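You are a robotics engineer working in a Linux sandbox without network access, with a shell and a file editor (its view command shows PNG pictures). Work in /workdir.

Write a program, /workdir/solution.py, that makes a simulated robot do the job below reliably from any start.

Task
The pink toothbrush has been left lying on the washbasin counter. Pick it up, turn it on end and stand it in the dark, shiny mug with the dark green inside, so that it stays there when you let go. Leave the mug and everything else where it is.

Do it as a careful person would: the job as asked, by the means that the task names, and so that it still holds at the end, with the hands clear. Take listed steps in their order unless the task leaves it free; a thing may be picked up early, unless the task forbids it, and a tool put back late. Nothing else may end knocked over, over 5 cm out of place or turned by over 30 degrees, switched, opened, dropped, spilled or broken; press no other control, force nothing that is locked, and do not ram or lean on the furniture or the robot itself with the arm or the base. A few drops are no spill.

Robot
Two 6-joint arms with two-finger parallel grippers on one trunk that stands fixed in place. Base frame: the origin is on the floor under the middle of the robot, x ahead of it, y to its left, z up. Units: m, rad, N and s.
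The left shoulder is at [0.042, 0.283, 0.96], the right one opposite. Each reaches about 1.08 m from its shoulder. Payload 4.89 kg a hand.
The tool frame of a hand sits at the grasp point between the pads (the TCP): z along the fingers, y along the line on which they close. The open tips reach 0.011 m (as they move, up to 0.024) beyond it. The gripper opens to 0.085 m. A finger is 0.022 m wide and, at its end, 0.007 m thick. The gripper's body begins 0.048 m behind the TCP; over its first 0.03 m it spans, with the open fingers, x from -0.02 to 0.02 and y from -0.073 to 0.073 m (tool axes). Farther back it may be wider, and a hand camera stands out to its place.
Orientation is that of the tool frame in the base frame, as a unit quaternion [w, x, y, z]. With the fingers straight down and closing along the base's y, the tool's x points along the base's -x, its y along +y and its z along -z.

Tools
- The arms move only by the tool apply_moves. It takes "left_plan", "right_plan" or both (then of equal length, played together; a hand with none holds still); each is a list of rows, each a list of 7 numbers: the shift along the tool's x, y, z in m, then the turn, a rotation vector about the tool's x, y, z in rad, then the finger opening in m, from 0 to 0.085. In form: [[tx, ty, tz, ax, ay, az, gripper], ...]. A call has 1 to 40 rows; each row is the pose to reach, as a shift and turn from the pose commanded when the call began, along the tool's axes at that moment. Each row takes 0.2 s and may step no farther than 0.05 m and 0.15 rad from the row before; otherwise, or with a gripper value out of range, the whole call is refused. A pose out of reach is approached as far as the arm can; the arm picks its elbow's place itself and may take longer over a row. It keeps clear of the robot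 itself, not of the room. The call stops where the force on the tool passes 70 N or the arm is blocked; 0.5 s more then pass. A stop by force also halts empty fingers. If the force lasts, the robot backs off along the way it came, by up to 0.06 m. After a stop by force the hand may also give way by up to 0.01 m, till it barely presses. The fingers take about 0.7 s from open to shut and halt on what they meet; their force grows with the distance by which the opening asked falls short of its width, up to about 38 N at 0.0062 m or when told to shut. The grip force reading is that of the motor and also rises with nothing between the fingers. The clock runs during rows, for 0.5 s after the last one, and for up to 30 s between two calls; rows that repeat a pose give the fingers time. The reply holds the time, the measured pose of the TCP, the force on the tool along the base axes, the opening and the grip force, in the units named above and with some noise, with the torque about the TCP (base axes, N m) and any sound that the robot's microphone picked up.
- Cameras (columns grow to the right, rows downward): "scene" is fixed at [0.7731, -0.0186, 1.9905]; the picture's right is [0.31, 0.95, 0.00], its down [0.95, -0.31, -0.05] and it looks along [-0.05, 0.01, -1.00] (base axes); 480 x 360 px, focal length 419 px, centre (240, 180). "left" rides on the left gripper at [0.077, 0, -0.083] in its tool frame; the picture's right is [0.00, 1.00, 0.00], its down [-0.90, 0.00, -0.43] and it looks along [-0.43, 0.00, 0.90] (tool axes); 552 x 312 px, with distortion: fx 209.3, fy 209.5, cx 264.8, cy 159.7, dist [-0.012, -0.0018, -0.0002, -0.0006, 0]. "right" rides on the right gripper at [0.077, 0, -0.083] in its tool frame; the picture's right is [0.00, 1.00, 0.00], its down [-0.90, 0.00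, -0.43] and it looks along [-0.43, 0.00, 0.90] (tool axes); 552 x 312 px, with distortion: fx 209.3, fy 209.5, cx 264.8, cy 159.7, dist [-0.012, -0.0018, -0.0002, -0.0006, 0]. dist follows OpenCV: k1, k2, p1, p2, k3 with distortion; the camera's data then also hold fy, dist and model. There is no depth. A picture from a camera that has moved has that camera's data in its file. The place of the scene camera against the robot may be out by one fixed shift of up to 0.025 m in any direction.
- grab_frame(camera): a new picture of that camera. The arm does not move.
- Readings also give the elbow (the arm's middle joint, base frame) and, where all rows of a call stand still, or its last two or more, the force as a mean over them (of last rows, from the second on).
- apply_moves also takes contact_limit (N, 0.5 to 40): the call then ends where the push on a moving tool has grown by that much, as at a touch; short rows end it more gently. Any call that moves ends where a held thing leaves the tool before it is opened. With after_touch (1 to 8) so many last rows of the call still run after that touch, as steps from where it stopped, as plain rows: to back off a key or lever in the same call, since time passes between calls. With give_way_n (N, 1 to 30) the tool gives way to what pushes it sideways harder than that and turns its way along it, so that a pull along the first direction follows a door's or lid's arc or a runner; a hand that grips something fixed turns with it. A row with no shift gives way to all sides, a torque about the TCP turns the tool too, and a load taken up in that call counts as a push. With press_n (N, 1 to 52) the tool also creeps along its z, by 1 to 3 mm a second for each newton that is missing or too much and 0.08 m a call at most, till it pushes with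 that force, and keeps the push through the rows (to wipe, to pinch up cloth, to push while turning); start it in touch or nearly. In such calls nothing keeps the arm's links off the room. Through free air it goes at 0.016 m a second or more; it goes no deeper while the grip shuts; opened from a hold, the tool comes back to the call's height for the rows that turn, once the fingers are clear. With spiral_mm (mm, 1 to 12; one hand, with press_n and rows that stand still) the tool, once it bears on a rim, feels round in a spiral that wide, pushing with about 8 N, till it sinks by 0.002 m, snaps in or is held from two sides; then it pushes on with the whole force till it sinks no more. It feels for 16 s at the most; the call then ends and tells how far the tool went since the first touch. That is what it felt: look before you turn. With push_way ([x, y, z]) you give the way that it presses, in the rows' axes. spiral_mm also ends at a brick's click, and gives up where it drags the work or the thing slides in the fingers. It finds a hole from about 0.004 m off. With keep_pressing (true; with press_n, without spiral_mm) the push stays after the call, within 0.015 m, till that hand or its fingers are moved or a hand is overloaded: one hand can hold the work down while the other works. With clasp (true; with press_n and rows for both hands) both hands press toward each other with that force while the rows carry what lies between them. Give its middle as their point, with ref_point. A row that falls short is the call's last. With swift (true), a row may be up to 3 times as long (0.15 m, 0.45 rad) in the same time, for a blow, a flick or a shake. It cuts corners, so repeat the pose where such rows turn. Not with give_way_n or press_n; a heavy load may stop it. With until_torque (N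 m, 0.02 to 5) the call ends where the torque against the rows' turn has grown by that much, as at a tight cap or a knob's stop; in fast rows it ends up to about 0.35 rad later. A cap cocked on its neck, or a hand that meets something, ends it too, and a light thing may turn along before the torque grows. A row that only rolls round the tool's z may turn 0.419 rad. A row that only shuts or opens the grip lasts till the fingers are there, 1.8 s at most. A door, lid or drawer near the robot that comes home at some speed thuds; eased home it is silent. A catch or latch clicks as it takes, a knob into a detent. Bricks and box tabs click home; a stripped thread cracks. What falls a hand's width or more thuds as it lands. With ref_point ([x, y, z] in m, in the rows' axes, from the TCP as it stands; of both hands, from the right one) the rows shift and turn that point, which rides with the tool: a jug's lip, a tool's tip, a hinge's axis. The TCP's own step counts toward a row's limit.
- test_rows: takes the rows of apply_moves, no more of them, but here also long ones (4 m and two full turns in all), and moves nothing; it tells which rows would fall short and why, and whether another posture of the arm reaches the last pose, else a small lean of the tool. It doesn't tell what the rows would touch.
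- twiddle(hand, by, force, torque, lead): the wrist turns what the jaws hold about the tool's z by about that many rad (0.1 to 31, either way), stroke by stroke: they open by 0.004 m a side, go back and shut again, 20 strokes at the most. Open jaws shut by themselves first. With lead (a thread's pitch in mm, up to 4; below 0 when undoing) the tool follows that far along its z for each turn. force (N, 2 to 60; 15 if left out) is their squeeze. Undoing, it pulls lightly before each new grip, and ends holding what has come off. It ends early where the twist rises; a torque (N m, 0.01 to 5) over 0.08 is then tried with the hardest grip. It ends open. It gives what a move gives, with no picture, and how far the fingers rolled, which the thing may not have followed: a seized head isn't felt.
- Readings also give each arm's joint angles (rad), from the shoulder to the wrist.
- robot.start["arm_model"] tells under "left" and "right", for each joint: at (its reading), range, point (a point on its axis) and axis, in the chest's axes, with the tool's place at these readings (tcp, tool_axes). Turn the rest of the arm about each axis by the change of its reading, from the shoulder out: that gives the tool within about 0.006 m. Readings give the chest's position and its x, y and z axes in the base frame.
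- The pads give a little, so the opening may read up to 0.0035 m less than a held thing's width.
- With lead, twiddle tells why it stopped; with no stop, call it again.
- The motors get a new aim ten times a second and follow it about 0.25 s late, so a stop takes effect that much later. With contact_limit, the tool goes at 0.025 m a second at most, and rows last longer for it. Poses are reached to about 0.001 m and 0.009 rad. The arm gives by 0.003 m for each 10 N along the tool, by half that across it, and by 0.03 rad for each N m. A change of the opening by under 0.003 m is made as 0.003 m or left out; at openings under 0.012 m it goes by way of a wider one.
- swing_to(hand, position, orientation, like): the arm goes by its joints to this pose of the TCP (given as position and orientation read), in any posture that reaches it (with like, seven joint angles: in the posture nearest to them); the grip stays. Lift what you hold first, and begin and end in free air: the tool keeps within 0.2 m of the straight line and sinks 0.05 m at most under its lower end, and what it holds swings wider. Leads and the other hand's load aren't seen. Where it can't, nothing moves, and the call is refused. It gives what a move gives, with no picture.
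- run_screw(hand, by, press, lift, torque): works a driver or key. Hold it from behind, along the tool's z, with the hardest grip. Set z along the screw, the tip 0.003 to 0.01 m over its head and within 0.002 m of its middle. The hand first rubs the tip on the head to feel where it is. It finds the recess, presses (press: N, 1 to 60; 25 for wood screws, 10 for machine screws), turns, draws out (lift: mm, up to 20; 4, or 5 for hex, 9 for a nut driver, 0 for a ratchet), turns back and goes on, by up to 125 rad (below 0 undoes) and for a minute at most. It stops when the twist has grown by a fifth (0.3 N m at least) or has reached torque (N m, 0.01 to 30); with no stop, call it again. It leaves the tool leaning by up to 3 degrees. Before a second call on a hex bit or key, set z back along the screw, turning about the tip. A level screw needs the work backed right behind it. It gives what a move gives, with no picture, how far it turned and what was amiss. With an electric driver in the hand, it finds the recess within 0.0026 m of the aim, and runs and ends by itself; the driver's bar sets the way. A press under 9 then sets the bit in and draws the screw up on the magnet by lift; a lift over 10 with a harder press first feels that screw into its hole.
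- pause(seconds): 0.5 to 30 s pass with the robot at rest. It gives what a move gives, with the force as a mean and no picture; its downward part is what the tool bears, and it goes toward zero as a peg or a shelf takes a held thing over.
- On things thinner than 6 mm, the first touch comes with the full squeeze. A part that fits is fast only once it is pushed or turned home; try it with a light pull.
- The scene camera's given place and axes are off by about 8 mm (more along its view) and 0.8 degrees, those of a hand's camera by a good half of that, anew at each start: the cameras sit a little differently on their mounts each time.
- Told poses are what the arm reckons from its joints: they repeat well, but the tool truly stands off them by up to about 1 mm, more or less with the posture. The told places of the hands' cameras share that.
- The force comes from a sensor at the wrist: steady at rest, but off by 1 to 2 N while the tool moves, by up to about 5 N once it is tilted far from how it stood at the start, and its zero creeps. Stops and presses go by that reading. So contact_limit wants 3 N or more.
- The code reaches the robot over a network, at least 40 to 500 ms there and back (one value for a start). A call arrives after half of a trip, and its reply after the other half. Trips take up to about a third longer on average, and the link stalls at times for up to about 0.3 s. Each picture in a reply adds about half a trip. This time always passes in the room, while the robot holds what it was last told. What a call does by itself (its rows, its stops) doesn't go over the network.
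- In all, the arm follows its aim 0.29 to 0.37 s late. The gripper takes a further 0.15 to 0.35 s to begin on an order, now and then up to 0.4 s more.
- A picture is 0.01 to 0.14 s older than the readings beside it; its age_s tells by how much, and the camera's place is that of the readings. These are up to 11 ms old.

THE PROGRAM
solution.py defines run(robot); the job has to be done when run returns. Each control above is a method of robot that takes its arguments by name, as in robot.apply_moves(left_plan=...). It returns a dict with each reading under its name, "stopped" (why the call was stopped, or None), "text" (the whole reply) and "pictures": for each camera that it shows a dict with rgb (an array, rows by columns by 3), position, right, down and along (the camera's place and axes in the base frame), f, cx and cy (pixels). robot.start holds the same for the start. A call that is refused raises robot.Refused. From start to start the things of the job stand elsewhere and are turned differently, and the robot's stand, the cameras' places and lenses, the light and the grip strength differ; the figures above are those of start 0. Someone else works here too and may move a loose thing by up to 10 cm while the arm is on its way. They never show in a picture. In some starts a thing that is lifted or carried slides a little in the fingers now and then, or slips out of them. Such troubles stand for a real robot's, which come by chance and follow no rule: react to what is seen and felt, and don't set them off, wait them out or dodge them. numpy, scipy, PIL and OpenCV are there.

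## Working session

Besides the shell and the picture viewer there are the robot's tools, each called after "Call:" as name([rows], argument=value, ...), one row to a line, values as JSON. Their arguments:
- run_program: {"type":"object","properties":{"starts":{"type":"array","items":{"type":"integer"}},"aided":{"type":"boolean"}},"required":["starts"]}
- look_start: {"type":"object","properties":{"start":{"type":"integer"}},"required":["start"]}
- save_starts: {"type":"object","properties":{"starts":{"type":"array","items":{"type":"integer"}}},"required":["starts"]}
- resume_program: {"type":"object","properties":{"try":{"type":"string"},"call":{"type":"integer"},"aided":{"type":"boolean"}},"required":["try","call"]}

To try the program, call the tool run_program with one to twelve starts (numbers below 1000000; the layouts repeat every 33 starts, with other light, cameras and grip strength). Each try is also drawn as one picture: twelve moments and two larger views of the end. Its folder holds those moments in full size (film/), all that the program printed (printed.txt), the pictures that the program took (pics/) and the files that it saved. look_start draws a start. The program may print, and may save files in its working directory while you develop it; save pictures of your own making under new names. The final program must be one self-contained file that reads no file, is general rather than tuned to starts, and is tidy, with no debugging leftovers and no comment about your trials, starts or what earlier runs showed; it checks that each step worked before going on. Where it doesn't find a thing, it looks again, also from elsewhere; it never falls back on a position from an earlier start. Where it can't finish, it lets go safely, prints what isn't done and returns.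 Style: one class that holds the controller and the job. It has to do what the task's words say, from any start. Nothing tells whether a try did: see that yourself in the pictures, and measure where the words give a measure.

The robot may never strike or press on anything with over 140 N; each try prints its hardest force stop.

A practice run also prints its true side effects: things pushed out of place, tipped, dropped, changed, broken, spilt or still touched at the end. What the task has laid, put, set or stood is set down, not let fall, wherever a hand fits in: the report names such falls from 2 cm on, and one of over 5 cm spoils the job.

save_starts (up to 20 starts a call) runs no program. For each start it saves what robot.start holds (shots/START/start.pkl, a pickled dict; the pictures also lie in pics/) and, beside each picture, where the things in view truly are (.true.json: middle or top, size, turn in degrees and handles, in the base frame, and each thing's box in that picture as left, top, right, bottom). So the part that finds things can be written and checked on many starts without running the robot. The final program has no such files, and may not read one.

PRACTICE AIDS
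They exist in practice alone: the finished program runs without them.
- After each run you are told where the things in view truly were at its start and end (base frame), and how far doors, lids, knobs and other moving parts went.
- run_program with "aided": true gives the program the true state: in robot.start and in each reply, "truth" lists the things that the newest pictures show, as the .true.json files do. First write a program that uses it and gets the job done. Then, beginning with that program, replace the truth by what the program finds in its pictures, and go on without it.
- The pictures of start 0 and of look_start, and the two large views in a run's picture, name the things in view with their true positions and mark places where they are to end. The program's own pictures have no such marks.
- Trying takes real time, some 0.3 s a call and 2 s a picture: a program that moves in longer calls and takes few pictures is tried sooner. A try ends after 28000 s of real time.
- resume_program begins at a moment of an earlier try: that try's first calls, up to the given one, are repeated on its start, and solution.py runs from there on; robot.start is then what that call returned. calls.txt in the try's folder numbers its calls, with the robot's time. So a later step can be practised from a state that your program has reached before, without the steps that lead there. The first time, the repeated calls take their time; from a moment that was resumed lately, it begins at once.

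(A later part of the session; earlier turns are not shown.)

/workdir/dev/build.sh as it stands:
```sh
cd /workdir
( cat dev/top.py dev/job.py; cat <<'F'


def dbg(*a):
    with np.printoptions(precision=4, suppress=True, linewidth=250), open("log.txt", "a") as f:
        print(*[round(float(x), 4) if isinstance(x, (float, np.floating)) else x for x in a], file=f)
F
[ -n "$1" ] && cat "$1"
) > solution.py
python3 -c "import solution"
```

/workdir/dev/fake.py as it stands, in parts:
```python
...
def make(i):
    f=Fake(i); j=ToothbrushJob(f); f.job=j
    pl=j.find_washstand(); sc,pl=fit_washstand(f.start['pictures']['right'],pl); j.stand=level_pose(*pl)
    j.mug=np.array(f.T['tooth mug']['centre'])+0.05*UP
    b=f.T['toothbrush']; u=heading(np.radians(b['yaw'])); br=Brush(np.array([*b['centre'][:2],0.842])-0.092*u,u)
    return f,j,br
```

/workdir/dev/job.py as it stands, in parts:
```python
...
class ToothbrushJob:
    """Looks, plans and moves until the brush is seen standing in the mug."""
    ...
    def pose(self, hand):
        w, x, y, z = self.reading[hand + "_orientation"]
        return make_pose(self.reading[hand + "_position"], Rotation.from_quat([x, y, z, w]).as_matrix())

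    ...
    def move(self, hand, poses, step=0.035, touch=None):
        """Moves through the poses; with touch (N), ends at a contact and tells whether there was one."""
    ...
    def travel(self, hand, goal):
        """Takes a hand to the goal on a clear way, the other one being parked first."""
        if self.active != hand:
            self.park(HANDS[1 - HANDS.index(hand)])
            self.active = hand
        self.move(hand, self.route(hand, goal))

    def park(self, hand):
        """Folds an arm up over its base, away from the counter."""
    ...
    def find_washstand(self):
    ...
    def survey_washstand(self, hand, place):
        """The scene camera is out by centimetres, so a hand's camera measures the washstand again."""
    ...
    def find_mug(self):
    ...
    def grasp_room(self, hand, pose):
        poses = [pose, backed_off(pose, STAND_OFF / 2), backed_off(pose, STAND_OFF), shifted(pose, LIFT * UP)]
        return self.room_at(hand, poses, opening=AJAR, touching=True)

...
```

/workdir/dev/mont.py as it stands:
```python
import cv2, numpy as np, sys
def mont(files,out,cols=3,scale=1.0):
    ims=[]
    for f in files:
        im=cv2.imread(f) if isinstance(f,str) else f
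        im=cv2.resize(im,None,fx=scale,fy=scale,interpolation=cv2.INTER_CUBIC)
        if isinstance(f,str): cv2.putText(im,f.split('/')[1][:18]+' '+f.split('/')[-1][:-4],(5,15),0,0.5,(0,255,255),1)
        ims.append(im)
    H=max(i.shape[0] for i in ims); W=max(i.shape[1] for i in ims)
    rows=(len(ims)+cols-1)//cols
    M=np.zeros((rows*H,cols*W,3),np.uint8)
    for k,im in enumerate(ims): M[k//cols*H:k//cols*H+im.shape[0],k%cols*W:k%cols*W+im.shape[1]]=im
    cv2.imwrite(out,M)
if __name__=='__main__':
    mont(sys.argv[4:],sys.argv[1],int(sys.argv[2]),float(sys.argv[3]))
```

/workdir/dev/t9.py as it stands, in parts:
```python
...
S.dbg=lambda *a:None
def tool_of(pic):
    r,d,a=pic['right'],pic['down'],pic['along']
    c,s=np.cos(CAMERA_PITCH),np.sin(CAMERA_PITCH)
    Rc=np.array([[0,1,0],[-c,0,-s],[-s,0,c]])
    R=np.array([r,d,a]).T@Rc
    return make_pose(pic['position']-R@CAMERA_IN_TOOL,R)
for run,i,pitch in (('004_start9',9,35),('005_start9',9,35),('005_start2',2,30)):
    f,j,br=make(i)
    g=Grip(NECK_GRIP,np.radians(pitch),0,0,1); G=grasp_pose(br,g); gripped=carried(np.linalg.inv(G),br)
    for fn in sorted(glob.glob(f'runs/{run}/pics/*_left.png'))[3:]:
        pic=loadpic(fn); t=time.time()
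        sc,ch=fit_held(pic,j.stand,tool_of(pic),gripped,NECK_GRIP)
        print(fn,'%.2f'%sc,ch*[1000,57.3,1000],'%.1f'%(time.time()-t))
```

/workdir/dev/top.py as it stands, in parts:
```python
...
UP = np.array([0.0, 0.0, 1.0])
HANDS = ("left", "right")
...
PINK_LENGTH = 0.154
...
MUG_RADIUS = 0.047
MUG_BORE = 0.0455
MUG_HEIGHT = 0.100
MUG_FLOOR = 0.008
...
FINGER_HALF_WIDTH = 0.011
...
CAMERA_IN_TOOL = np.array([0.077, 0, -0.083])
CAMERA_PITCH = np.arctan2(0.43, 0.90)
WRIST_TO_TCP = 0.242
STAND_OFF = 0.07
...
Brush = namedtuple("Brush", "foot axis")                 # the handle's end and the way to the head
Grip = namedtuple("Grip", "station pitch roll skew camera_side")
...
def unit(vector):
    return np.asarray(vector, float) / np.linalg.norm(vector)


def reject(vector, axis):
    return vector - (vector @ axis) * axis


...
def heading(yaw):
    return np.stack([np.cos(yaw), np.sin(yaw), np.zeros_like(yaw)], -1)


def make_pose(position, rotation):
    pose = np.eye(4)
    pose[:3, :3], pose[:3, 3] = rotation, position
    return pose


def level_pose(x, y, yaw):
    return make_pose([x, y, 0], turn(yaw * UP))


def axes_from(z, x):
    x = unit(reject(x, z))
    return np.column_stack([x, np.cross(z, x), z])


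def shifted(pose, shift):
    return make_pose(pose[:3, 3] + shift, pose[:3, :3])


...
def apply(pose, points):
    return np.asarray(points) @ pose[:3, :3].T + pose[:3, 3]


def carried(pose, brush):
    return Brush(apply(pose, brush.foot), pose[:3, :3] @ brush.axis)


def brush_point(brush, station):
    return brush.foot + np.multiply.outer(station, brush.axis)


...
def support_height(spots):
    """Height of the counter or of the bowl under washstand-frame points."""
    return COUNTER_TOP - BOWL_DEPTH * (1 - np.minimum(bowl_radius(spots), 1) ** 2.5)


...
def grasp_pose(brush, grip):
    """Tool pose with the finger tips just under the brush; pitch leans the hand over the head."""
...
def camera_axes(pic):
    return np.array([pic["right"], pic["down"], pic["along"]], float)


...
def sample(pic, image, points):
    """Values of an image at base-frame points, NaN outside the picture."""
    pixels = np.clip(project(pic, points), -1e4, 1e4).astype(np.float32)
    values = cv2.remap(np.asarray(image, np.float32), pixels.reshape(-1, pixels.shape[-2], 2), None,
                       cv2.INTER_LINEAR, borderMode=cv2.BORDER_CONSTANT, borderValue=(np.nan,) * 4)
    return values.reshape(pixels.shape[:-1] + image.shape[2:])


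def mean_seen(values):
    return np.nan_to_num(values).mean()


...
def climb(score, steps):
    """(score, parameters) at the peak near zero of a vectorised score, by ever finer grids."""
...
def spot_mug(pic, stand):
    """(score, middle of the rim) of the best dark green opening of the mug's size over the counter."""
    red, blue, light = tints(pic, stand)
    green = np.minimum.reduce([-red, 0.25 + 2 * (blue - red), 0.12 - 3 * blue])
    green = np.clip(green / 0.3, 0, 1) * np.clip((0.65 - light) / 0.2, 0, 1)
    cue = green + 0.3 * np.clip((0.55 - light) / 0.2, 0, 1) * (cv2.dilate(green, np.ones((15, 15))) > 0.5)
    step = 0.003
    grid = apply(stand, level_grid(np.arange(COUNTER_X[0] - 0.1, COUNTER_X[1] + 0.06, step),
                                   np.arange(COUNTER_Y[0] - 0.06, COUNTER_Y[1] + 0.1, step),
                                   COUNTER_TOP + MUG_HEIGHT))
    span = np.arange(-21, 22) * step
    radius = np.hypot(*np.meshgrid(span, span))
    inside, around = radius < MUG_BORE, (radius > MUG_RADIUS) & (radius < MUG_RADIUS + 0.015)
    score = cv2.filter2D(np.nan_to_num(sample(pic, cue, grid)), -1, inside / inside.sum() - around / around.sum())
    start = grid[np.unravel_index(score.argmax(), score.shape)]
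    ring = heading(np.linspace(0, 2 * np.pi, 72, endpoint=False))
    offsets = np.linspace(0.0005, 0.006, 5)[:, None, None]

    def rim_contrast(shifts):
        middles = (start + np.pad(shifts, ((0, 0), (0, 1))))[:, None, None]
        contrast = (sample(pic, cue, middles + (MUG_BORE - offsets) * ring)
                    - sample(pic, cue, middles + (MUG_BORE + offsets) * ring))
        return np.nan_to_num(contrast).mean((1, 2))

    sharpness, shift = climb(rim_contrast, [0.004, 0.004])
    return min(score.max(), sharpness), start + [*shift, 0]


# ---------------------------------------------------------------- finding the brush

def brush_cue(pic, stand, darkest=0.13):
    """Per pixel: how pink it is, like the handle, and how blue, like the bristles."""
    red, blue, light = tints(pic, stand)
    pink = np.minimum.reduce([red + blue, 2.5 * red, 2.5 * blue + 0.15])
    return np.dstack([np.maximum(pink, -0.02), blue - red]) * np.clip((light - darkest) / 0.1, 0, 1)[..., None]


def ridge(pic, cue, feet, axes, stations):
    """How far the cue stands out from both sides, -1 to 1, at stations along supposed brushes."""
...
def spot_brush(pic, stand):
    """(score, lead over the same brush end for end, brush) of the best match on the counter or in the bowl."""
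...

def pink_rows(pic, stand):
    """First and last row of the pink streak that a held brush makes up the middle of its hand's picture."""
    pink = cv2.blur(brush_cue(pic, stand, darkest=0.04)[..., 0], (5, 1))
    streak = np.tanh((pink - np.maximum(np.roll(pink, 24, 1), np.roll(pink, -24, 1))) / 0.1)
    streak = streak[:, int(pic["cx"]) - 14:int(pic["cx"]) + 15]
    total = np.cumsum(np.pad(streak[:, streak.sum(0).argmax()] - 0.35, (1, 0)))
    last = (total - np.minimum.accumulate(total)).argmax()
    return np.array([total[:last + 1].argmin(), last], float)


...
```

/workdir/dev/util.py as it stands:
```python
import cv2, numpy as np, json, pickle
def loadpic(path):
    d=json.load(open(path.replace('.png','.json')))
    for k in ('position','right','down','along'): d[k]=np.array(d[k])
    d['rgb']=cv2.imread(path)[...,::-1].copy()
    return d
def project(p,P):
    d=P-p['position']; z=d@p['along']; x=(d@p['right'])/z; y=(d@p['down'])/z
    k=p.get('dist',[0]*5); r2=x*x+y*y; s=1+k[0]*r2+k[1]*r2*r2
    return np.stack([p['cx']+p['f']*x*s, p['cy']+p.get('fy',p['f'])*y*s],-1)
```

View /tmp/m.png

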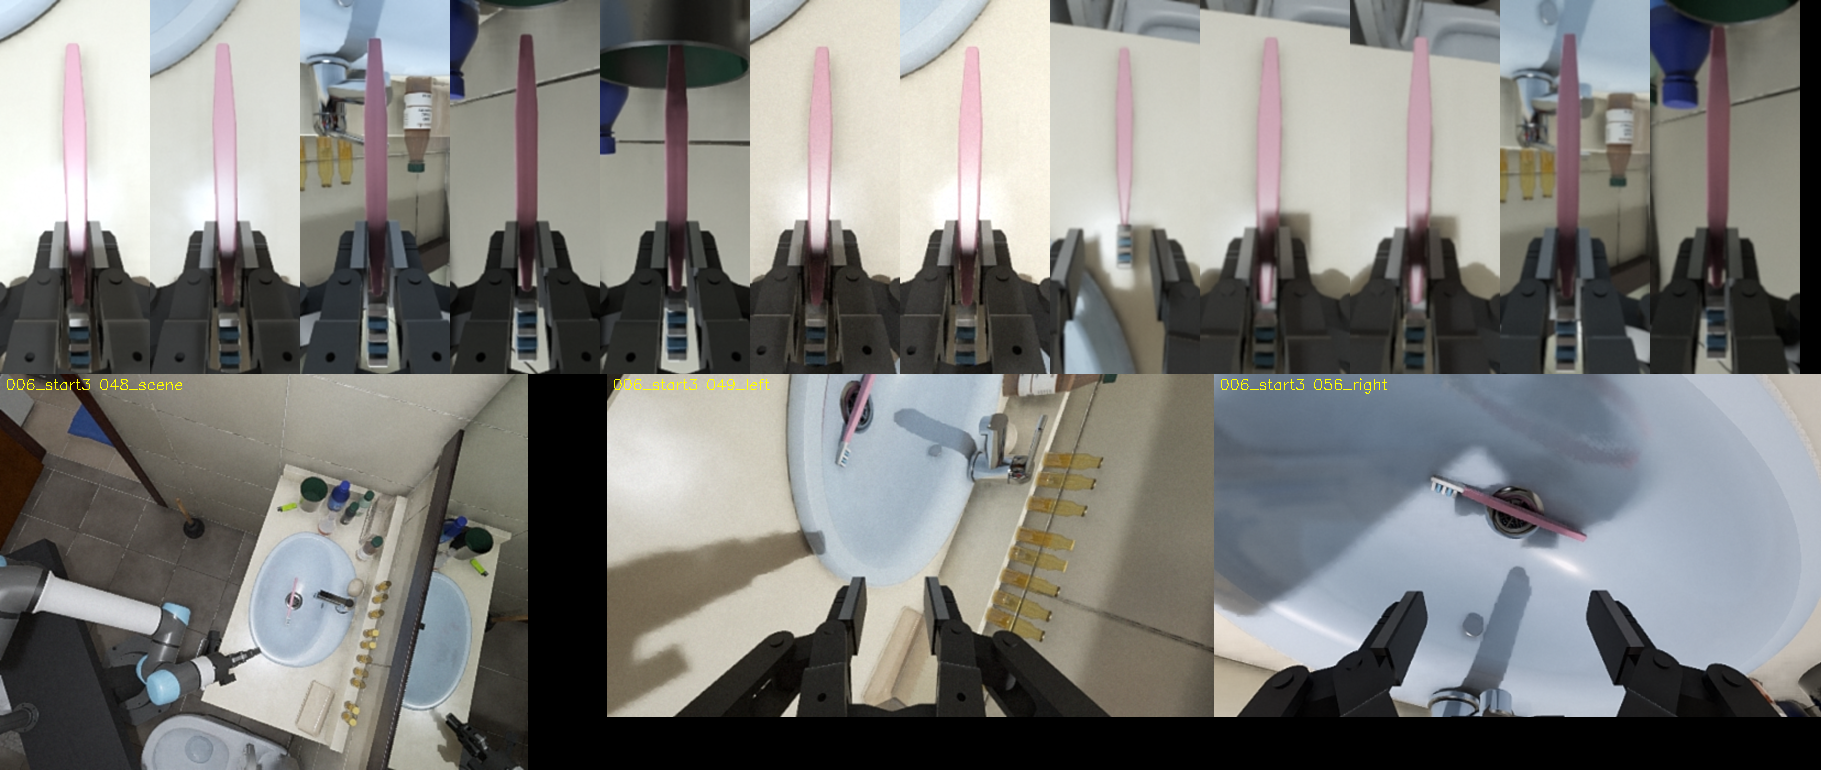

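```bash
cd /workdir && cat > dev/t10.py <<'E'
import sys; sys.path.insert(0,'/workdir/dev')
from fake import *
S.dbg=lambda *a:None
seen=set()
for i in range(33):
    f,j,br=make(i)
    key=tuple(np.round(j.stand[:2,3]/0.035).astype(int))
    if key in seen: continue
    seen.add(key)
    for h in HANDS: j.park(h)
    ax=heading(np.radians(95)); b=carried(j.stand,Brush(np.array([-0.027,0,0.720])-0.092*ax,ax))
    out='%d %s'%(i,j.stand[:2,3])
    for hand in HANDS:
        res=[]
        for st,p,r,side in itertools.product((0.05,0.08,0.11),(0,15,-15,30,-30,45,-45),(0,10,-10,20,-20,30,-30),(1,-1)):
            room=j.grasp_room(hand,grasp_pose(b,Grip(st,np.radians(p),np.radians(r),0,side)))
            res.append((round(float(room),3),st,p,r,side))
        out+='\n   '+hand+' '+str([max([x for x in res if abs(x[3])==r]) for r in (0,10,20,30)])
    print(out)
E
python3 dev/t10.py
```

```text
0 [ 0.904 -0.131]
   left [(-1.0, 0.11, 45, 0, 1), (-1.0, 0.11, 45, 10, 1), (0.006, 0.11, -15, -20, 1), (-0.01, 0.11, -15, -30, 1)]
   right [(0.011, 0.05, -15, 0, -1), (0.016, 0.05, -15, -10, -1), (0.006, 0.11, -15, -20, 1), (-0.01, 0.05, 15, -30, 1)]
2 [ 0.899 -0.063]
   left [(-1.0, 0.11, 45, 0, 1), (0.016, 0.11, 15, -10, 1), (0.006, 0.11, -15, -20, 1), (-0.01, 0.11, -15, -30, 1)]
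   right [(0.01, 0.05, -15, 0, -1), (0.016, 0.05, -15, -10, -1), (0.006, 0.11, -15, -20, 1), (-0.01, 0.05, 15, -30, 1)]
3 [ 0.892 -0.061]
   left [(0.01, 0.08, -30, 0, -1), (0.016, 0.11, 15, -10, 1), (0.006, 0.11, -15, -20, 1), (-0.01, 0.11, -15, -30, -1)]
   right [(0.01, 0.05, -15, 0, -1), (0.016, 0.05, -15, -10, -1), (0.006, 0.11, -15, -20, 1), (-0.01, 0.05, 15, -30, 1)]
4 [ 0.857 -0.103]
   left [(0.011, 0.05, -15, 0, -1), (0.017, 0.08, 30, -10, 1), (0.006, 0.11, -15, -20, 1), (-0.01, 0.05, 15, -30, 1)]
   right [(0.011, 0.05, -15, 0, -1), (0.016, 0.05, -15, -10, -1), (0.006, 0.11, -15, -20, 1), (-0.01, 0.05, 15, -30, 1)]
8 [ 0.891 -0.13 ]
   left [(-1.0, 0.11, 45, 0, 1), (0.016, 0.05, -15, -10, -1), (0.006, 0.11, -15, -20, 1), (-0.01, 0.11, -15, -30, 1)]
   right [(0.01, 0.05, -15, 0, -1), (0.016, 0.05, -15, -10, -1), (0.007, 0.08, 0, -20, -1), (-0.01, 0.05, 15, -30, 1)]
9 [ 0.819 -0.066]
   left [(0.012, 0.11, 30, 0, 1), (0.017, 0.08, 30, -10, 1), (0.006, 0.11, -15, -20, 1), (-0.01, 0.05, 15, -30, 1)]
   right [(0.01, 0.05, -15, 0, -1), (0.016, 0.05, -15, -10, -1), (0.006, 0.11, -15, -20, 1), (-0.01, 0.05, 15, -30, 1)]
11 [ 0.634 -0.642]
   left [(-1.0, 0.11, 45, 0, 1), (-1.0, 0.11, 45, 10, 1), (-1.0, 0.11, 45, 20, 1), (-1.0, 0.11, 45, 30, 1)]
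   right [(0.011, 0.05, -15, 0, -1), (0.016, 0.05, -15, -10, -1), (0.006, 0.11, -15, -20, 1), (-0.01, 0.05, 15, -30, 1)]
12 [ 0.862 -0.026]
   left [(0.01, 0.08, -30, 0, -1), (0.017, 0.08, 30, -10, 1), (0.006, 0.11, -15, -20, 1), (-0.01, 0.11, -15, -30, 1)]
   right [(0.011, 0.05, -15, 0, -1), (0.016, 0.05, -15, -10, -1), (0.006, 0.11, -15, -20, 1), (-0.01, 0.05, 15, -30, 1)]
15 [ 0.963 -0.071]
   left [(-1.0, 0.11, 45, 0, 1), (-1.0, 0.11, 45, 10, 1), (0.006, 0.11, -15, -20, 1), (-0.01, 0.11, -15, -30, 1)]
   right [(0.01, 0.05, -15, 0, -1), (0.016, 0.05, -15, -10, -1), (0.006, 0.11, -15, -20, 1), (-0.012, 0.08, 0, -30, 1)]
24 [ 0.862 -0.093]
   left [(0.01, 0.08, -30, 0, -1), (0.017, 0.08, 30, -10, 1), (0.006, 0.11, -15, -20, 1), (-0.01, 0.11, -15, -30, 1)]
   right [(0.011, 0.05, -15, 0, -1), (0.016, 0.05, -15, -10, -1), (0.006, 0.11, -15, -20, 1), (-0.01, 0.05, 15, -30, 1)]
28 [ 0.928 -0.098]
   left [(-1.0, 0.11, 45, 0, 1), (-1.0, 0.11, 45, 10, 1), (0.006, 0.11, -15, -20, 1), (-0.01, 0.11, -15, -30, -1)]
   right [(0.011, 0.05, -15, 0, -1), (0.016, 0.05, -15, -10, -1), (0.006, 0.11, -15, -20, 1), (-0.01, 0.05, 15, -30, 1)]
```

```bash
cd /workdir && cat > dev/hook_probe.py <<'E'


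def run(robot):
    j = ToothbrushJob(robot)
    place = j.find_washstand(); j.find_mug(); j.survey_washstand("left", place)
    h = "right"; j.opening[h] = 0.0
    print(j.stand[:2, 3], np.degrees(np.arctan2(j.stand[1, 0], j.stand[0, 0])))
    R = j.stand[:3, :3] @ axes_from(-UP, np.array([0, -1., 0]))
    pts = [(-0.027, -0.215), (-0.027, -0.18), (-0.027, -0.155), (-0.027, -0.12), (-0.027, -0.08), (-0.027, -0.04), (-0.027, 0), (-0.06, -0.03), (-0.085, -0.03), (-0.11, -0.03), (-0.135, -0.03), (-0.16, -0.03), (0.01, -0.1), (0.04, -0.1), (0.07, -0.1), (0.1, -0.1)]
    for x, y in pts:
        top = make_pose(apply(j.stand, [x, y, 0.837 + 0.05]), R)
        try:
            j.travel(h, top) if j.active != h else j.move(h, [top])
            hit = j.move(h, [shifted(top, -0.17 * UP)], step=0.005, touch=3)
            print(x, y, hit, round(j.pose(h)[2, 3] - 0.024 - 0.837, 4), round(float(support_height(np.array([x, y, 0]))) - 0.837, 4), j.reading[h + "_moment"])
            j.move(h, [top])
        except Setback as e:
            print(x, y, e)
E
bash dev/build.sh dev/hook_probe.py
```

```text
(no output)
```

Call:
run_program(starts=[9], aided=true)

```text
start 9: the program ran to its end; ended at 128 s after 61 calls; force stops 0; side effects: none; picture: runs/007_start9/film.png
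truly, at the start (base frame, m): toothbrush middle [0.535, -0.139, 0.844], turned 64.0 degrees; tooth mug middle [1.008, 0.238, 0.887], turned 135.0 degrees
truly, at the end (base frame, m): toothbrush middle [0.535, -0.139, 0.844], turned 64.0 degrees; tooth mug middle [1.008, 0.238, 0.887], turned 135.0 degrees; basin tap middle [0.913, -0.132, 0.931], turned to 0.1 degrees (shut 0.0, open 28.0); hair oil vial middle [0.902, -0.273, 0.976], turned -15.0 degrees; hair oil vial middle [0.873, -0.302, 0.976], turned 15.0 degrees; hair oil vial middle [0.927, -0.248, 0.976], turned -45.0 degrees; hair oil vial middle [0.846, -0.33, 0.976], turned 45.0 degrees; hair oil vial middle [0.824, -0.351, 0.976], turned 75.0 degrees; hair oil vial middle [0.969, -0.206, 0.976], turned -75.0 degrees; soap bar middle [0.989, -0.11, 0.871], turned -145.0 degrees; hair oil vial middle [1.003, -0.173, 0.976], turned -105.0 degrees; hair oil vial middle [0.776, -0.399, 0.976], turned 105.0 degrees; toothbrush dish middle [0.692, -0.38, 0.859], turned -141.0 degrees; hair oil vial middle [1.03, -0.145, 0.976], turned -135.0 degrees; hair oil vial middle [0.755, -0.42, 0.976], turned 135.0 degrees; hair tonic bottle middle [1.077, -0.019, 0.918], turned -125.0 degrees
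truly, parts that move: full flush button slides from 0 (shut) to 8 (open) mm: -0 at the start, -0 to -0 on the way, -0 at the end; basin tap turns from 0 (shut) to 28 (open) degrees: -0 at the start, -0 to 0.2 on the way, 0.1 at the end; vanity top drawer slides from 0 (shut) to 160 (open) mm: 0 at the start, 0 to 0 on the way, 0 at the end
[ 0.82745068 -0.06830686] -45.11930604727268
-0.027 -0.215 True 0.0141 0.0 [0.04, 0.03, 0.01]
-0.027 -0.18 True -0.0117 -0.0347 [0.04, 0.0, -0.01]
-0.027 -0.155 True -0.0648 -0.0629 [0.04, 0.05, -0.03]
-0.027 -0.12 True -0.095 -0.0922 [-0.05, -0.04, -0.03]
-0.027 -0.08 True -0.1198 -0.1131 [-0.01, 0.02, 0.0]
-0.027 -0.04 True -0.1263 -0.1229 [0.01, -0.13, 0.01]
-0.027 0 True 0.0249 -0.125 [0.07, -0.15, -0.03]
-0.06 -0.03 True -0.1251 -0.1187 [0.04, 0.01, 0.02]
-0.085 -0.03 True -0.1013 -0.1044 [0.03, 0.0, -0.02]
-0.11 -0.03 True -0.0563 -0.0773 [0.06, 0.08, 0.01]
-0.135 -0.03 True -0.0257 -0.0351 [0.09, -0.08, 0.0]
-0.16 -0.03 True 0.0131 0.0 [-0.01, 0.01, 0.01]
0.01 -0.1 True -0.0691 -0.0943 [-0.1, -0.15, -0.01]
0.04 -0.1 True -0.0327 -0.0691 [-0.03, -0.09, -0.01]
0.07 -0.1 True 0.0126 -0.0245 [0.06, 0.01, 0.0]
0.1 -0.1 True 0.0133 0.0 [0.01, -0.09, 0.01]
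```

```bash
cd /workdir && python3 - <<'E'
import sys,glob; sys.path.insert(0,'dev')
from mont import mont
from util import *
ims=[]
for s,m in ((0,(1.07,0.193)),(6,(1.079,0.238)),(8,(0.933,0.141)),(11,(0.981,-0.545))):
    fs=sorted(glob.glob(f'runs/006_start{s}/pics/*.png'))[-5:]
    print([f[-14:] for f in fs])
    for f in fs:
        p=loadpic(f); u,v=project(p,np.array([*m,0.945])); r=45 if 'scene' in f else 90
        im=cv2.getRectSubPix(p['rgb'][...,::-1].copy(),(2*r,2*r),(float(u),float(v)))
        ims.append(cv2.resize(im,(300,300),interpolation=cv2.INTER_CUBIC))
mont(ims,'/tmp/m.png',5,1)
E
```

```text
['s/059_left.png', 's/062_left.png', 's/065_left.png', 's/067_left.png', '/068_scene.png']
['s/034_left.png', 's/038_left.png', 's/040_left.png', 's/043_left.png', '/044_scene.png']
['s/074_left.png', 's/077_left.png', 's/079_left.png', 's/082_left.png', '/083_scene.png']
['/047_right.png', '/050_right.png', '/052_right.png', '/055_right.png', '/056_scene.png']
```

View /tmp/m.png

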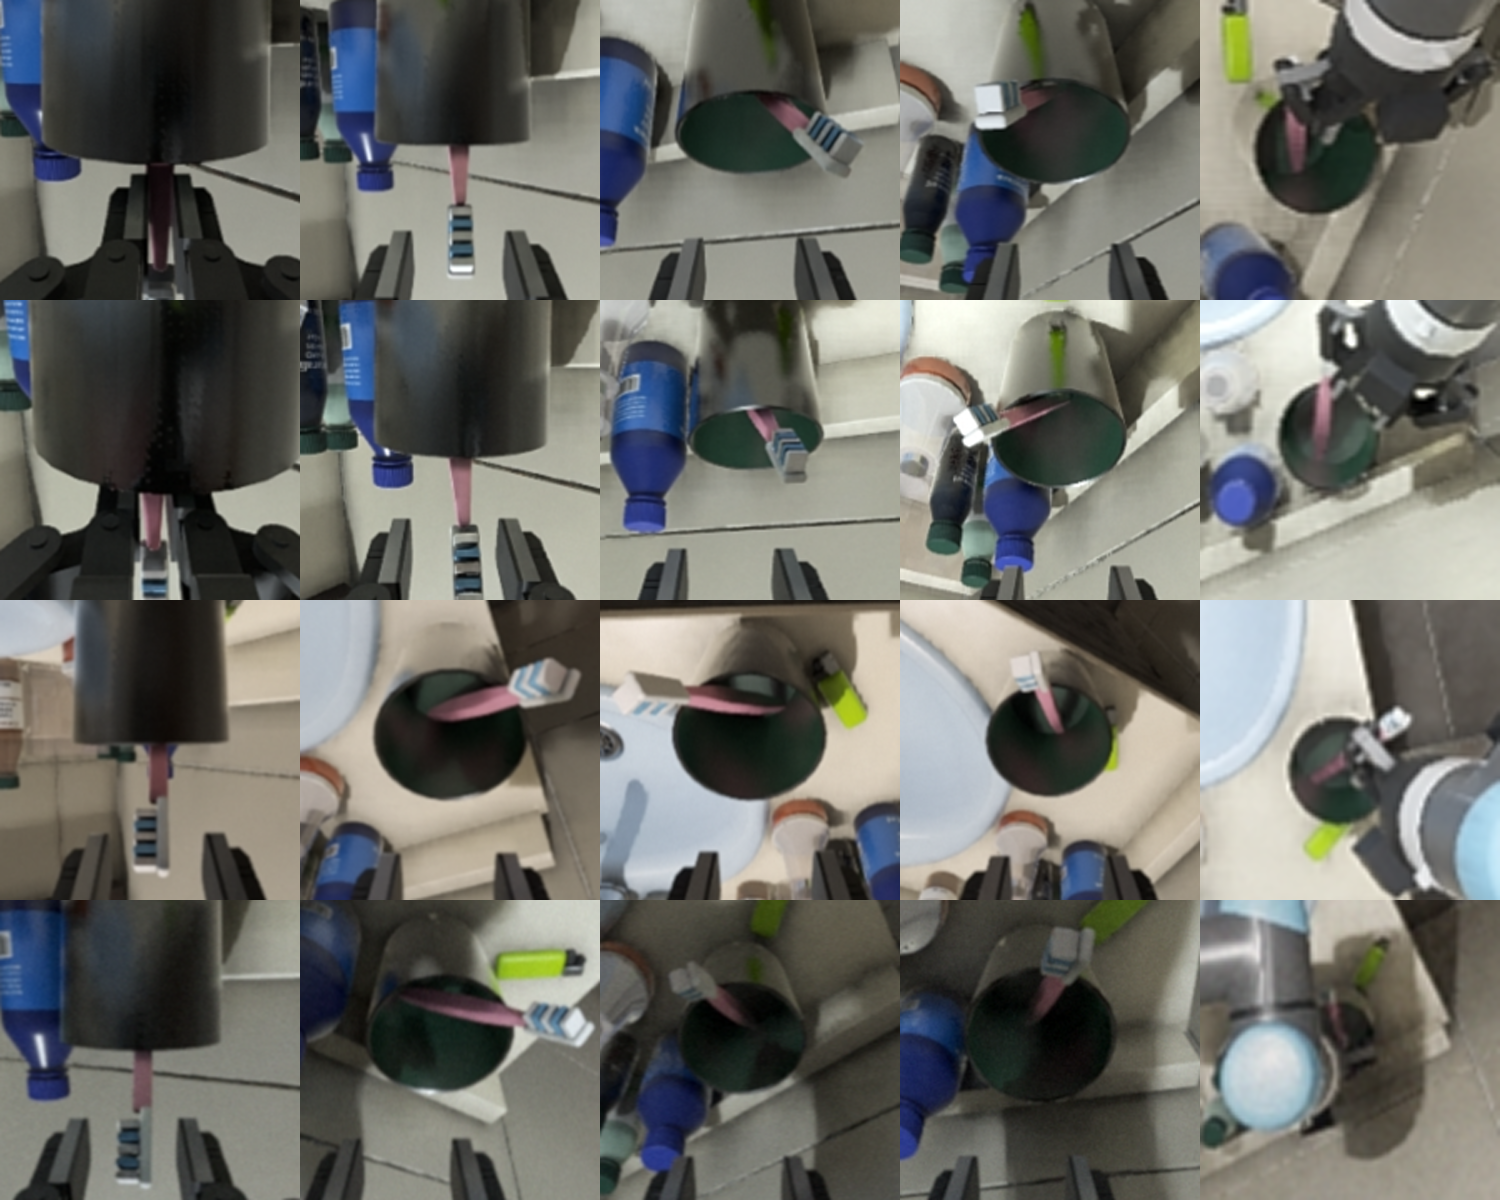

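```bash
cd /workdir && python3 - <<'E'
p='dev/top.py'; s=open(p).read()
old=s[s.index("    def rim_contrast(shifts):"):s.index("# ---------------------------------------------------------------- finding the brush")]
new='''    sight = start - pic["position"]
    ahead = unit(reject(sight, UP))
    ways = np.array([ahead, np.cross(UP, ahead), sight / max(abs(sight[2]), 0.01)])

    def rim_contrast(changes):
        middles = (start + changes @ ways)[:, None, None]
        contrast = (sample(pic, cue, middles + (MUG_BORE - offsets) * ring)
                    - sample(pic, cue, middles + (MUG_BORE + offsets) * ring))
        return np.nan_to_num(contrast).mean((1, 2)) - 300 * changes[:, 2] ** 2

    sharpness, change = climb(rim_contrast, [0.004, 0.004, 0.002])
    return min(score.max(), sharpness), start + reject(change @ ways, UP)


'''
s=s.replace("    offsets = np.linspace(0.0005, 0.006, 5)[:, None, None]\n\n"+old,"    offsets = np.linspace(0.0005, 0.006, 5)[:, None, None]\n"+new)
s=s.replace('''def pink_rows(''','''def standing_match(pic, stand, rim):
    """Score of the best match among brushes that stand on the mug's floor and lean on its rim."""
    ring = heading(np.radians(np.arange(0, 360, 4)))
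    feet = np.vstack([0.038 * ring[::5], 0.02 * ring[::10], np.zeros(3)]) + (MUG_FLOOR - MUG_HEIGHT) * UP
    axes = ((MUG_BORE - 0.005) * ring[:, None] - feet).reshape(-1, 3)
    axes /= np.linalg.norm(axes, axis=1, keepdims=True)
    pink = ridge(pic, brush_cue(pic, stand, darkest=0.04), rim + np.tile(feet, (len(ring), 1)), axes,
                 np.arange(0.1, PINK_LENGTH, 0.002))
    return pink[..., 0].mean(1).max()


def pink_rows(''')
open(p,'w').write(s)
E
bash dev/build.sh
cat > dev/t11.py <<'E'
import sys,glob; sys.path.insert(0,'/workdir/dev')
from fake import *
from util import loadpic
import re
S.dbg=lambda *a:None
for run in sys.argv[1:]:
    i=int(run.split('start')[1])%33; f,j,br=make(i); L=open(run+'/log.txt').read() if glob.glob(run+'/log.txt') else open(run+'/printed.txt').read()
    g=lambda k:level_pose(*[float(x) for x in re.search(k+r' stand \S+ \[(.*)\]',L).group(1).split()])
    st,ss=g('hand'),g('scene'); out=[]
    for fn in sorted(glob.glob(run+'/pics/*.png'))[3:]:
        pic=loadpic(fn); stand=ss if 'scene' in fn else st
        sc,rim=spot_mug(pic,stand)
        if sc>0.2:
            e=(apply(st@np.linalg.inv(stand),rim)-j.mug)*1000; d=pic['position']-j.mug
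            out.append('%s%s(%d°,%d) %.2f e%d,%d s%.2f'%(fn.split('/')[-1][:3],fn.split('_')[-1][0],np.degrees(np.arcsin(d[2]/np.linalg.norm(d))),100*np.linalg.norm(d),sc,e[0],e[1],standing_match(pic,stand,rim)))
    print(run[5:],' | '.join(out))
E
python3 dev/t11.py runs/004* runs/005_start2 runs/006*
```

```text
004_start9 001s(80°,99) 0.65 e9,-1 s0.04 | 005l(31°,50) 0.65 e14,3 s0.06 | 006s(80°,99) 0.65 e9,-1 s0.11 | 007l(31°,50) 0.65 e14,3 s0.05 | 024s(80°,99) 0.66 e9,-1 s0.06 | 026l(24°,25) 0.88 e5,0 s0.83 | 028l(30°,18) 0.54 e5,0 s0.69 | 031l(17°,16) 0.86 e5,0 s0.95 | 036s(80°,99) 0.53 e9,-2 s0.48 | 042l(46°,24) 0.72 e4,-1 s0.63 | 045l(46°,24) 0.71 e4,-1 s0.58 | 046s(80°,99) 0.42 e8,-2 s0.98
005_start2 001s(75°,100) 0.67 e-2,-1 s0.02 | 005l(29°,50) 0.71 e11,8 s0.04 | 006s(75°,100) 0.67 e-2,-1 s0.02 | 007l(29°,50) 0.71 e11,8 s0.04 | 013s(75°,100) 0.67 e-2,0 s0.04 | 034s(75°,100) 0.68 e-2,0 s0.04 | 055s(75°,100) 0.67 e-2,0 s0.04 | 057l(20°,27) 0.83 e5,-2 s0.75 | 060l(24°,19) 0.52 e1,-1 s0.69 | 062l(11°,18) 0.79 e6,-1 s0.84 | 067s(75°,100) 0.59 e-12,-2 s1.00 | 073l(44°,25) 0.67 e0,-2 s0.82 | 076l(44°,25) 0.66 e0,-2 s0.63 | 077s(75°,100) 0.47 e-2,-1 s1.00
006_start0 001s(70°,111) 0.75 e6,3 s0.02 | 006s(70°,111) 0.75 e6,3 s0.02 | 030s(70°,111) 0.76 e6,3 s0.03 | 055l(14°,15) 0.72 e12,1 s0.95 | 065l(31°,21) 0.70 e5,5 s1.00 | 067l(41°,21) 0.59 e7,1 s0.99 | 068s(70°,111) 0.42 e5,3 s0.96
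006_start1 001s(84°,99) 0.62 e6,0 s0.02 | 005l(26°,51) 0.43 e-2,-3 s0.05 | 006s(84°,99) 0.62 e6,0 s0.02 | 007l(26°,51) 0.43 e-1,-3 s0.06 | 030s(84°,99) 0.62 e6,-1 s0.04 | 056l(15°,15) 0.86 e14,-1 s0.99 | 066l(30°,25) 0.58 e15,4 s0.74 | 069l(41°,25) 0.70 e7,-4 s0.64 | 070s(84°,99) 0.47 e5,-1 s0.98
006_start10 001s(80°,100) 0.63 e6,-5 s0.31 | 005l(27°,52) 0.74 e6,-4 s0.06 | 006s(80°,100) 0.62 e6,-5 s0.09 | 007l(27°,52) 0.75 e7,-4 s0.08 | 030s(80°,100) 0.62 e5,-5 s0.08 | 048s(80°,100) 0.63 e5,-5 s0.09 | 074l(16°,15) 0.81 e9,-8 s0.99 | 084l(35°,26) 0.59 e16,-2 s0.53 | 086l(46°,25) 0.56 e4,-10 s0.62 | 087s(80°,100) 0.40 e4,-6 s1.00
006_start11 001s(73°,111) 0.51 e-2,-6 s0.16 | 006s(73°,111) 0.50 e-3,-6 s0.25 | 008s(73°,111) 0.51 e-2,-6 s0.18 | 015s(73°,111) 0.53 e-2,-6 s0.10 | 039r(12°,15) 0.75 e13,-11 s0.99 | 050r(51°,21) 0.65 e8,-1 s1.00 | 052r(58°,25) 0.59 e0,-7 s0.99 | 055r(58°,21) 0.57 e6,-6 s0.98
006_start12 001s(70°,102) 0.75 e-8,0 s0.13 | 005l(30°,50) 0.66 e10,13 s0.05 | 006s(70°,102) 0.74 e-8,0 s0.07 | 007l(30°,50) 0.65 e10,13 s0.04 | 029s(70°,102) 0.74 e-8,0 s0.09 | 053l(14°,17) 0.77 e0,0 s0.92 | 063l(43°,27) 0.59 e1,-1 s0.99 | 066l(43°,27) 0.54 e-3,1 s0.99 | 068l(47°,22) 0.66 e-5,0 s0.76
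006_start14 001s(71°,109) 0.75 e12,4 s0.11 | 005l(29°,49) 0.76 e7,3 s0.07 | 006s(71°,109) 0.74 e12,4 s0.12 | 007l(29°,49) 0.75 e7,3 s0.08 | 032l(12°,14) 0.62 e15,2 s1.00 | 042l(31°,25) 0.57 e13,11 s0.74 | 044l(31°,25) 0.50 e13,-6 s0.66 | 047l(42°,20) 0.62 e10,2 s0.77
006_start3 001s(61°,113) 0.71 e9,2 s0.04 | 005l(27°,52) 0.81 e8,0 s0.08 | 006s(61°,113) 0.70 e9,2 s0.09 | 007l(27°,52) 0.82 e8,0 s0.11 | 029s(61°,113) 0.69 e9,2 s0.07 | 048s(61°,113) 0.71 e9,2 s0.07
006_start4 001s(73°,109) 0.62 e4,-4 s0.03 | 005l(28°,51) 0.52 e17,4 s0.05 | 006s(73°,109) 0.61 e4,-5 s0.08 | 007l(28°,51) 0.51 e13,3 s0.03 | 022s(73°,109) 0.63 e4,-5 s0.02 | 035s(73°,109) 0.63 e4,-5 s0.04 | 064s(73°,109) 0.63 e4,-4 s0.04 | 088l(17°,16) 0.83 e7,0 s0.99 | 098l(36°,21) 0.66 e8,2 s1.00 | 100l(47°,21) 0.64 e6,-1 s0.76 | 101s(73°,109) 0.22 e4,-5 s0.61
006_start5 001s(81°,101) 0.49 e-9,-15 s0.05 | 005l(29°,50) 0.87 e14,2 s0.02 | 006s(81°,101) 0.50 e-8,-14 s0.09 | 007l(29°,50) 0.87 e13,2 s0.06 | 028l(31°,19) 0.30 e12,0 s0.72 | 032l(14°,17) 0.80 e0,0 s0.85 | 043l(35°,26) 0.55 e0,-2 s0.97 | 045l(45°,26) 0.68 e0,-2 s0.55 | 046s(81°,101) 0.34 e-10,-15 s0.96
006_start6 001s(82°,100) 0.58 e24,23 s0.02 | 005l(27°,52) 0.41 e4,5 s0.00 | 006s(82°,100) 0.58 e24,22 s0.03 | 007l(27°,53) 0.31 e-4,0 s0.00 | 030l(9°,12) 0.51 e20,4 s1.00 | 038l(-10°,18) 0.20 e2,-94 s0.10 | 040l(27°,23) 0.69 e12,13 s0.99 | 043l(45°,23) 0.65 e13,4 s0.99 | 044s(82°,100) 0.39 e25,23 s0.98
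006_start7 001s(78°,103) 0.64 e-3,-4 s0.12 | 005l(28°,50) 0.85 e11,6 s0.12 | 006s(78°,103) 0.61 e-3,-4 s0.14 | 007l(28°,50) 0.85 e9,5 s0.09 | 015s(78°,103) 0.61 e-3,-4 s0.14 | 039l(8°,15) 0.69 e7,-2 s0.94 | 050l(33°,27) 0.63 e8,0 s0.66 | 052l(40°,26) 0.53 e-1,-2 s0.93 | 055l(44°,26) 0.59 e0,-3 s0.63 | 056s(78°,103) 0.37 e-2,-4 s0.99
006_start8 001s(77°,99) 0.68 e-4,-1 s0.03 | 005l(38°,37) 0.93 e7,5 s0.00 | 006s(77°,99) 0.68 e-4,-1 s0.08 | 007l(38°,37) 0.93 e7,5 s0.01 | 032s(77°,99) 0.68 e-4,-2 s0.07 | 043s(77°,99) 0.67 e-5,-2 s0.06 | 062l(32°,19) 0.40 e5,-1 s0.69 | 063l(32°,19) 0.39 e12,-2 s0.66 | 067l(15°,16) 0.71 e8,0 s0.96 | 077l(56°,21) 0.48 e3,1 s0.98 | 079l(56°,21) 0.57 e2,-2 s0.98 | 082l(61°,26) 0.57 e3,-1 s1.00 | 083s(77°,99) 0.31 e-6,-1 s0.85
```

```bash
cd /workdir && for s in 0 1 3 4 5 6 7 8 10 11 12 14; do echo $s $(grep " stand " runs/006_start$s/log.txt); done; cat > dev/t12.py <<'E'
import sys,glob; sys.path.insert(0,'/workdir/dev')
from fake import *
from util import loadpic
import re
S.dbg=lambda *a:None
data=[]
for run in sys.argv[1:]:
    i=int(run.split('start')[1])%33; f,j,br=make(i); L=open(run+'/log.txt').read() if glob.glob(run+'/log.txt') else open(run+'/printed.txt').read()
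    g=lambda k:level_pose(*[float(x) for x in re.search(k+r' stand \S+ \[(.*)\]',L).group(1).split()])
    st=g('hand')
    for fn in sorted(glob.glob(run+'/pics/*t.png'))[2:]:
        pic=loadpic(fn)
        if spot_mug(pic,st)[0]>0.35: data.append((pic,st,j.mug))
for bore in (0.0455,0.044,0.043,0.042):
    S.MUG_BORE=bore; E=[]
    for pic,st,m in data:
        sc,rim=spot_mug(pic,st); d=m-pic['position']; a=unit(reject(d,UP))
        E.append([np.degrees(np.arcsin(-d[2]/np.linalg.norm(d))),np.linalg.norm(d),(rim-m)@a*1000,(rim-m)@np.cross(UP,a)*1000,sc])
    E=np.array(E); o=''
    for name,k in (('graze',E[:,0]<18),('far',E[:,1]>0.35),('near',(E[:,0]>=18)&(E[:,1]<=0.35))):
        o+=' %s n%d mean %s sd %s'%(name,k.sum(),np.round(E[k,2:].mean(0),2),np.round(E[k,2:4].std(0),1))
    print(bore,o)
E
python3 dev/t12.py runs/004* runs/005_start2 runs/006*
```

```text
0 scene stand 1.0621 [ 0.8952 -0.1599 -0.7756] hand stand 0.802 [ 0.9027 -0.1321 -0.7841]
1 scene stand 0.8822 [ 0.8967 -0.1595 -0.783 ] hand stand 0.7707 [ 0.8953 -0.1363 -0.801 ]
3 scene stand 0.991 [ 0.8736 -0.066 -0.7884] hand stand 0.8959 [ 0.903 -0.0632 -0.7804]
4 scene stand 0.9382 [ 0.843 -0.1075 -0.777 ] hand stand 0.7846 [ 0.867 -0.1002 -0.7885]
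5 scene stand 0.8959 [ 0.8964 -0.0383 -0.7916] hand stand 0.5855 [ 0.8911 -0.0718 -0.7886]
6 scene stand 0.6798 [ 0.8811 -0.1027 -0.7796] hand stand 0.6362 [ 0.909 -0.0566 -0.777 ]
7 scene stand 0.9426 [ 0.8926 -0.0497 -0.7808] hand stand 0.5189 [ 0.8926 -0.0659 -0.7858]
8 scene stand 0.8672 [ 0.9178 -0.1305 -0.7876] hand stand 0.6505 [ 0.8955 -0.1373 -0.775 ]
10 scene stand 0.9043 [ 0.8771 -0.0659 -0.7959] hand stand 0.8314 [ 0.8945 -0.0731 -0.7879]
11 scene stand 0.9366 [ 0.6251 -0.6355 -1.5738] hand stand 0.6455 [ 0.6367 -0.6371 -1.5609]
12 scene stand 1.1214 [ 0.8648 -0.0327 -0.7932] hand stand 0.5892 [ 0.8569 -0.03 -0.7633]
14 scene stand 1.0129 [ 0.9041 -0.0537 -0.7947] hand stand 0.7546 [ 0.9055 -0.059 -0.785 ]
0.0455  graze n13 mean [ 9.46 -0.19  0.75] sd [5.7 3.9] far n23 mean [10.03 -1.51  0.71] sd [5.6 3.5] near n37 mean [ 5.92 -1.3   0.61] sd [5.5 3.5]
0.044  graze n13 mean [ 4.11 -0.2   0.76] sd [6.  3.7] far n23 mean [ 2.21 -1.74  0.74] sd [3.6 3.5] near n37 mean [ 1.27 -1.25  0.63] sd [5.5 3.4]
0.043  graze n13 mean [ 0.54 -0.23  0.76] sd [6.  3.6] far n23 mean [-4.49 -1.9   0.75] sd [3.8 3.5] near n37 mean [-2.23 -1.25  0.63] sd [5.4 3.4]
0.042  graze n13 mean [-3.02 -0.18  0.77] sd [6.1 3.5] far n23 mean [-10.17  -2.11   0.74] sd [4.7 3.4] near n37 mean [-4.98 -1.29  0.62] sd [5.3 3.4]
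```

```bash
cd /workdir && sed -i 's/^MUG_BORE = 0.0455/MUG_BORE = 0.0435/' dev/top.py && python3 - <<'E'
p='dev/top.py'; s=open(p).read()
s=s.replace('''def mean_seen(''','''def tool_of(pic):
    """The pose of the tool that carries this hand camera."""
    rotation = camera_axes(pic).T @ CAMERA_AXES
    return make_pose(pic["position"] - rotation @ CAMERA_IN_TOOL, rotation)


def trued(pic):
    """A hand camera's picture, the camera's place corrected sideways by the symmetry of the fingers in it."""
    tool, step = tool_of(pic), 0.0005
    ys, zs = np.meshgrid(np.arange(-140, 141) * step, np.arange(-0.03, 0.018, 0.001))
    spots = apply(tool, np.stack([np.full_like(ys, FINGER_HALF_WIDTH), ys, zs], -1))
    shade = np.log(cv2.GaussianBlur(pic["rgb"].mean(2), (0, 0), 1) + 10)
    edges = np.tanh(np.nan_to_num(np.gradient(sample(pic, shade, spots), axis=1)) / 0.1)
    edges[:, 140 - 16:140 + 17] = 0
    mirrored = sum(np.convolve(row, row) for row in edges)
    shifts = np.arange(-56, 57)
    middle = shifts[mirrored[280 + shifts].argmin()] * step / 2
    return dict(pic, position=pic["position"] - middle * tool[:3, 1])


def mean_seen(''')
s=s.replace('''CAMERA_PITCH = np.arctan2(0.43, 0.90)
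''','''CAMERA_PITCH = np.arctan2(0.43, 0.903)
CAMERA_AXES = np.array([[0, 1, 0], [-np.cos(CAMERA_PITCH), 0, -np.sin(CAMERA_PITCH)],
                        [-np.sin(CAMERA_PITCH), 0, np.cos(CAMERA_PITCH)]])
''')
open(p,'w').write(s)
E
bash dev/build.sh
cat > dev/t13.py <<'E'
import sys,glob; sys.path.insert(0,'/workdir/dev')
from fake import *
from util import loadpic
import re
S.dbg=lambda *a:None
for run in sys.argv[1:]:
    i=int(run.split('start')[1])%33; f,j,br=make(i); out=[]; first=None
    for h in HANDS:
      o=[]
      for fn in sorted(glob.glob(run+f'/pics/*_{h}.png')):
        pic=loadpic(fn); T=tool_of(pic); d=(trued(pic)['position']-pic['position'])@T[:3,1]*1000
        o.append('%.1f'%d)
        if first is None and 0.9<T[2,3]<0.95:
            sc,_,b=spot_brush(pic,j.stand); first='*(true %.1f)'%((brush_point(br,0.1)-brush_point(b,0.1))@T[:3,1]*1000); o[-1]+=first
      if len(o)>1: print(run[5:],h,' '.join(o))
E
python3 dev/t13.py runs/004* runs/005_start2 runs/006*
```

```text
004_start9 left -0.5 -0.5 -0.5 -0.5*(true -0.4) -0.5 -0.5 -0.5 -0.5 -0.5 -0.5 -0.5 -0.5 -0.5 -0.5 -0.5
005_start2 left 1.5 1.5 1.5 1.8*(true 34.8) 1.8 1.8 1.7 1.7 1.7 1.7 1.7 1.8 1.7 1.8 1.8
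005_start2 right -2.3 -2.0 -2.0 -2.0 -2.0 -2.3 -2.3 -2.0
006_start0 left -2.5 -2.5 -2.5 -2.3*(true -3.2) -2.5 -2.5 -2.5 -2.5 -2.3 -2.3 -2.5 -2.5 -2.5 -2.5 -2.5 -2.5 -2.5 -2.5 -2.5 -2.5
006_start1 left 0.3 0.2 0.2 0.2*(true 0.6) 0.0 0.0 0.0 0.0 0.3 0.3 0.0 0.2 0.0 0.3 0.2 0.3 0.3 0.3 0.3 0.2
006_start10 left 7.5 7.5 7.5 7.7*(true 7.2) 7.5 7.5 7.5 7.5 7.7 7.7 7.5 7.5 7.8 7.5 7.5 7.5 7.3 7.3 7.5 7.5 7.7 7.5 7.8
006_start11 right 3.8 3.5 3.5 3.8*(true 68.1) 3.8 3.5 3.5 3.5 3.5 3.5 3.5 3.5 3.5 3.8 3.7 3.5 3.5
006_start12 left 2.3 2.3 2.2 2.5*(true 1.6) 2.5 2.5 2.5 2.5 2.3 2.2 2.5 2.5 2.5 2.5 2.5 2.5 2.5 2.3 2.3 2.3 2.3
006_start14 left -2.5 -2.5 -2.5 -2.5*(true -2.7) -2.5 -2.5 -2.5 -2.5 -2.5 -2.5 -2.5 -2.5 -2.3 -2.5 -2.5
006_start3 left 1.8 1.8 1.8 1.7*(true 0.6) 2.0 2.0 2.0 2.0 1.7 1.7 2.0 2.0 1.7
006_start3 right -0.8 -0.5
006_start4 left 2.5 2.5 2.5 2.5*(true 1.5) 2.5 2.5 2.8 2.5 2.8 2.8 2.5 2.5 2.5 2.5 2.5 2.5 2.5 2.5 2.5 2.5 2.5 2.5
006_start4 right 2.0 2.0 2.0
006_start5 left 1.3 1.2 1.2 1.0*(true -0.1) 1.0 1.0 1.0 1.0 1.0 1.0 1.0 1.0 1.0 1.0
006_start6 left -4.8 -4.7 -4.7 -4.7*(true -5.0) -4.7 -4.8 0.2 -4.7 -4.7 -4.7 -4.7 -4.7 -4.8 -4.7
006_start7 left 1.5 1.5 1.5 1.7*(true 2.2) 1.7 1.7 1.5 1.5 1.5 1.5 1.5 1.5 1.5 1.5 1.5 1.5 1.5
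006_start8 left -1.8 -1.7 -1.7 -1.8*(true -204.1) -1.7 -1.8 -1.7 -1.7 -1.8 -1.8 -1.8 -1.5 -1.5 -1.8 -1.5 -1.7 -1.7
006_start8 right 1.8 1.7 1.8 2.0 2.0 1.8 1.8
```

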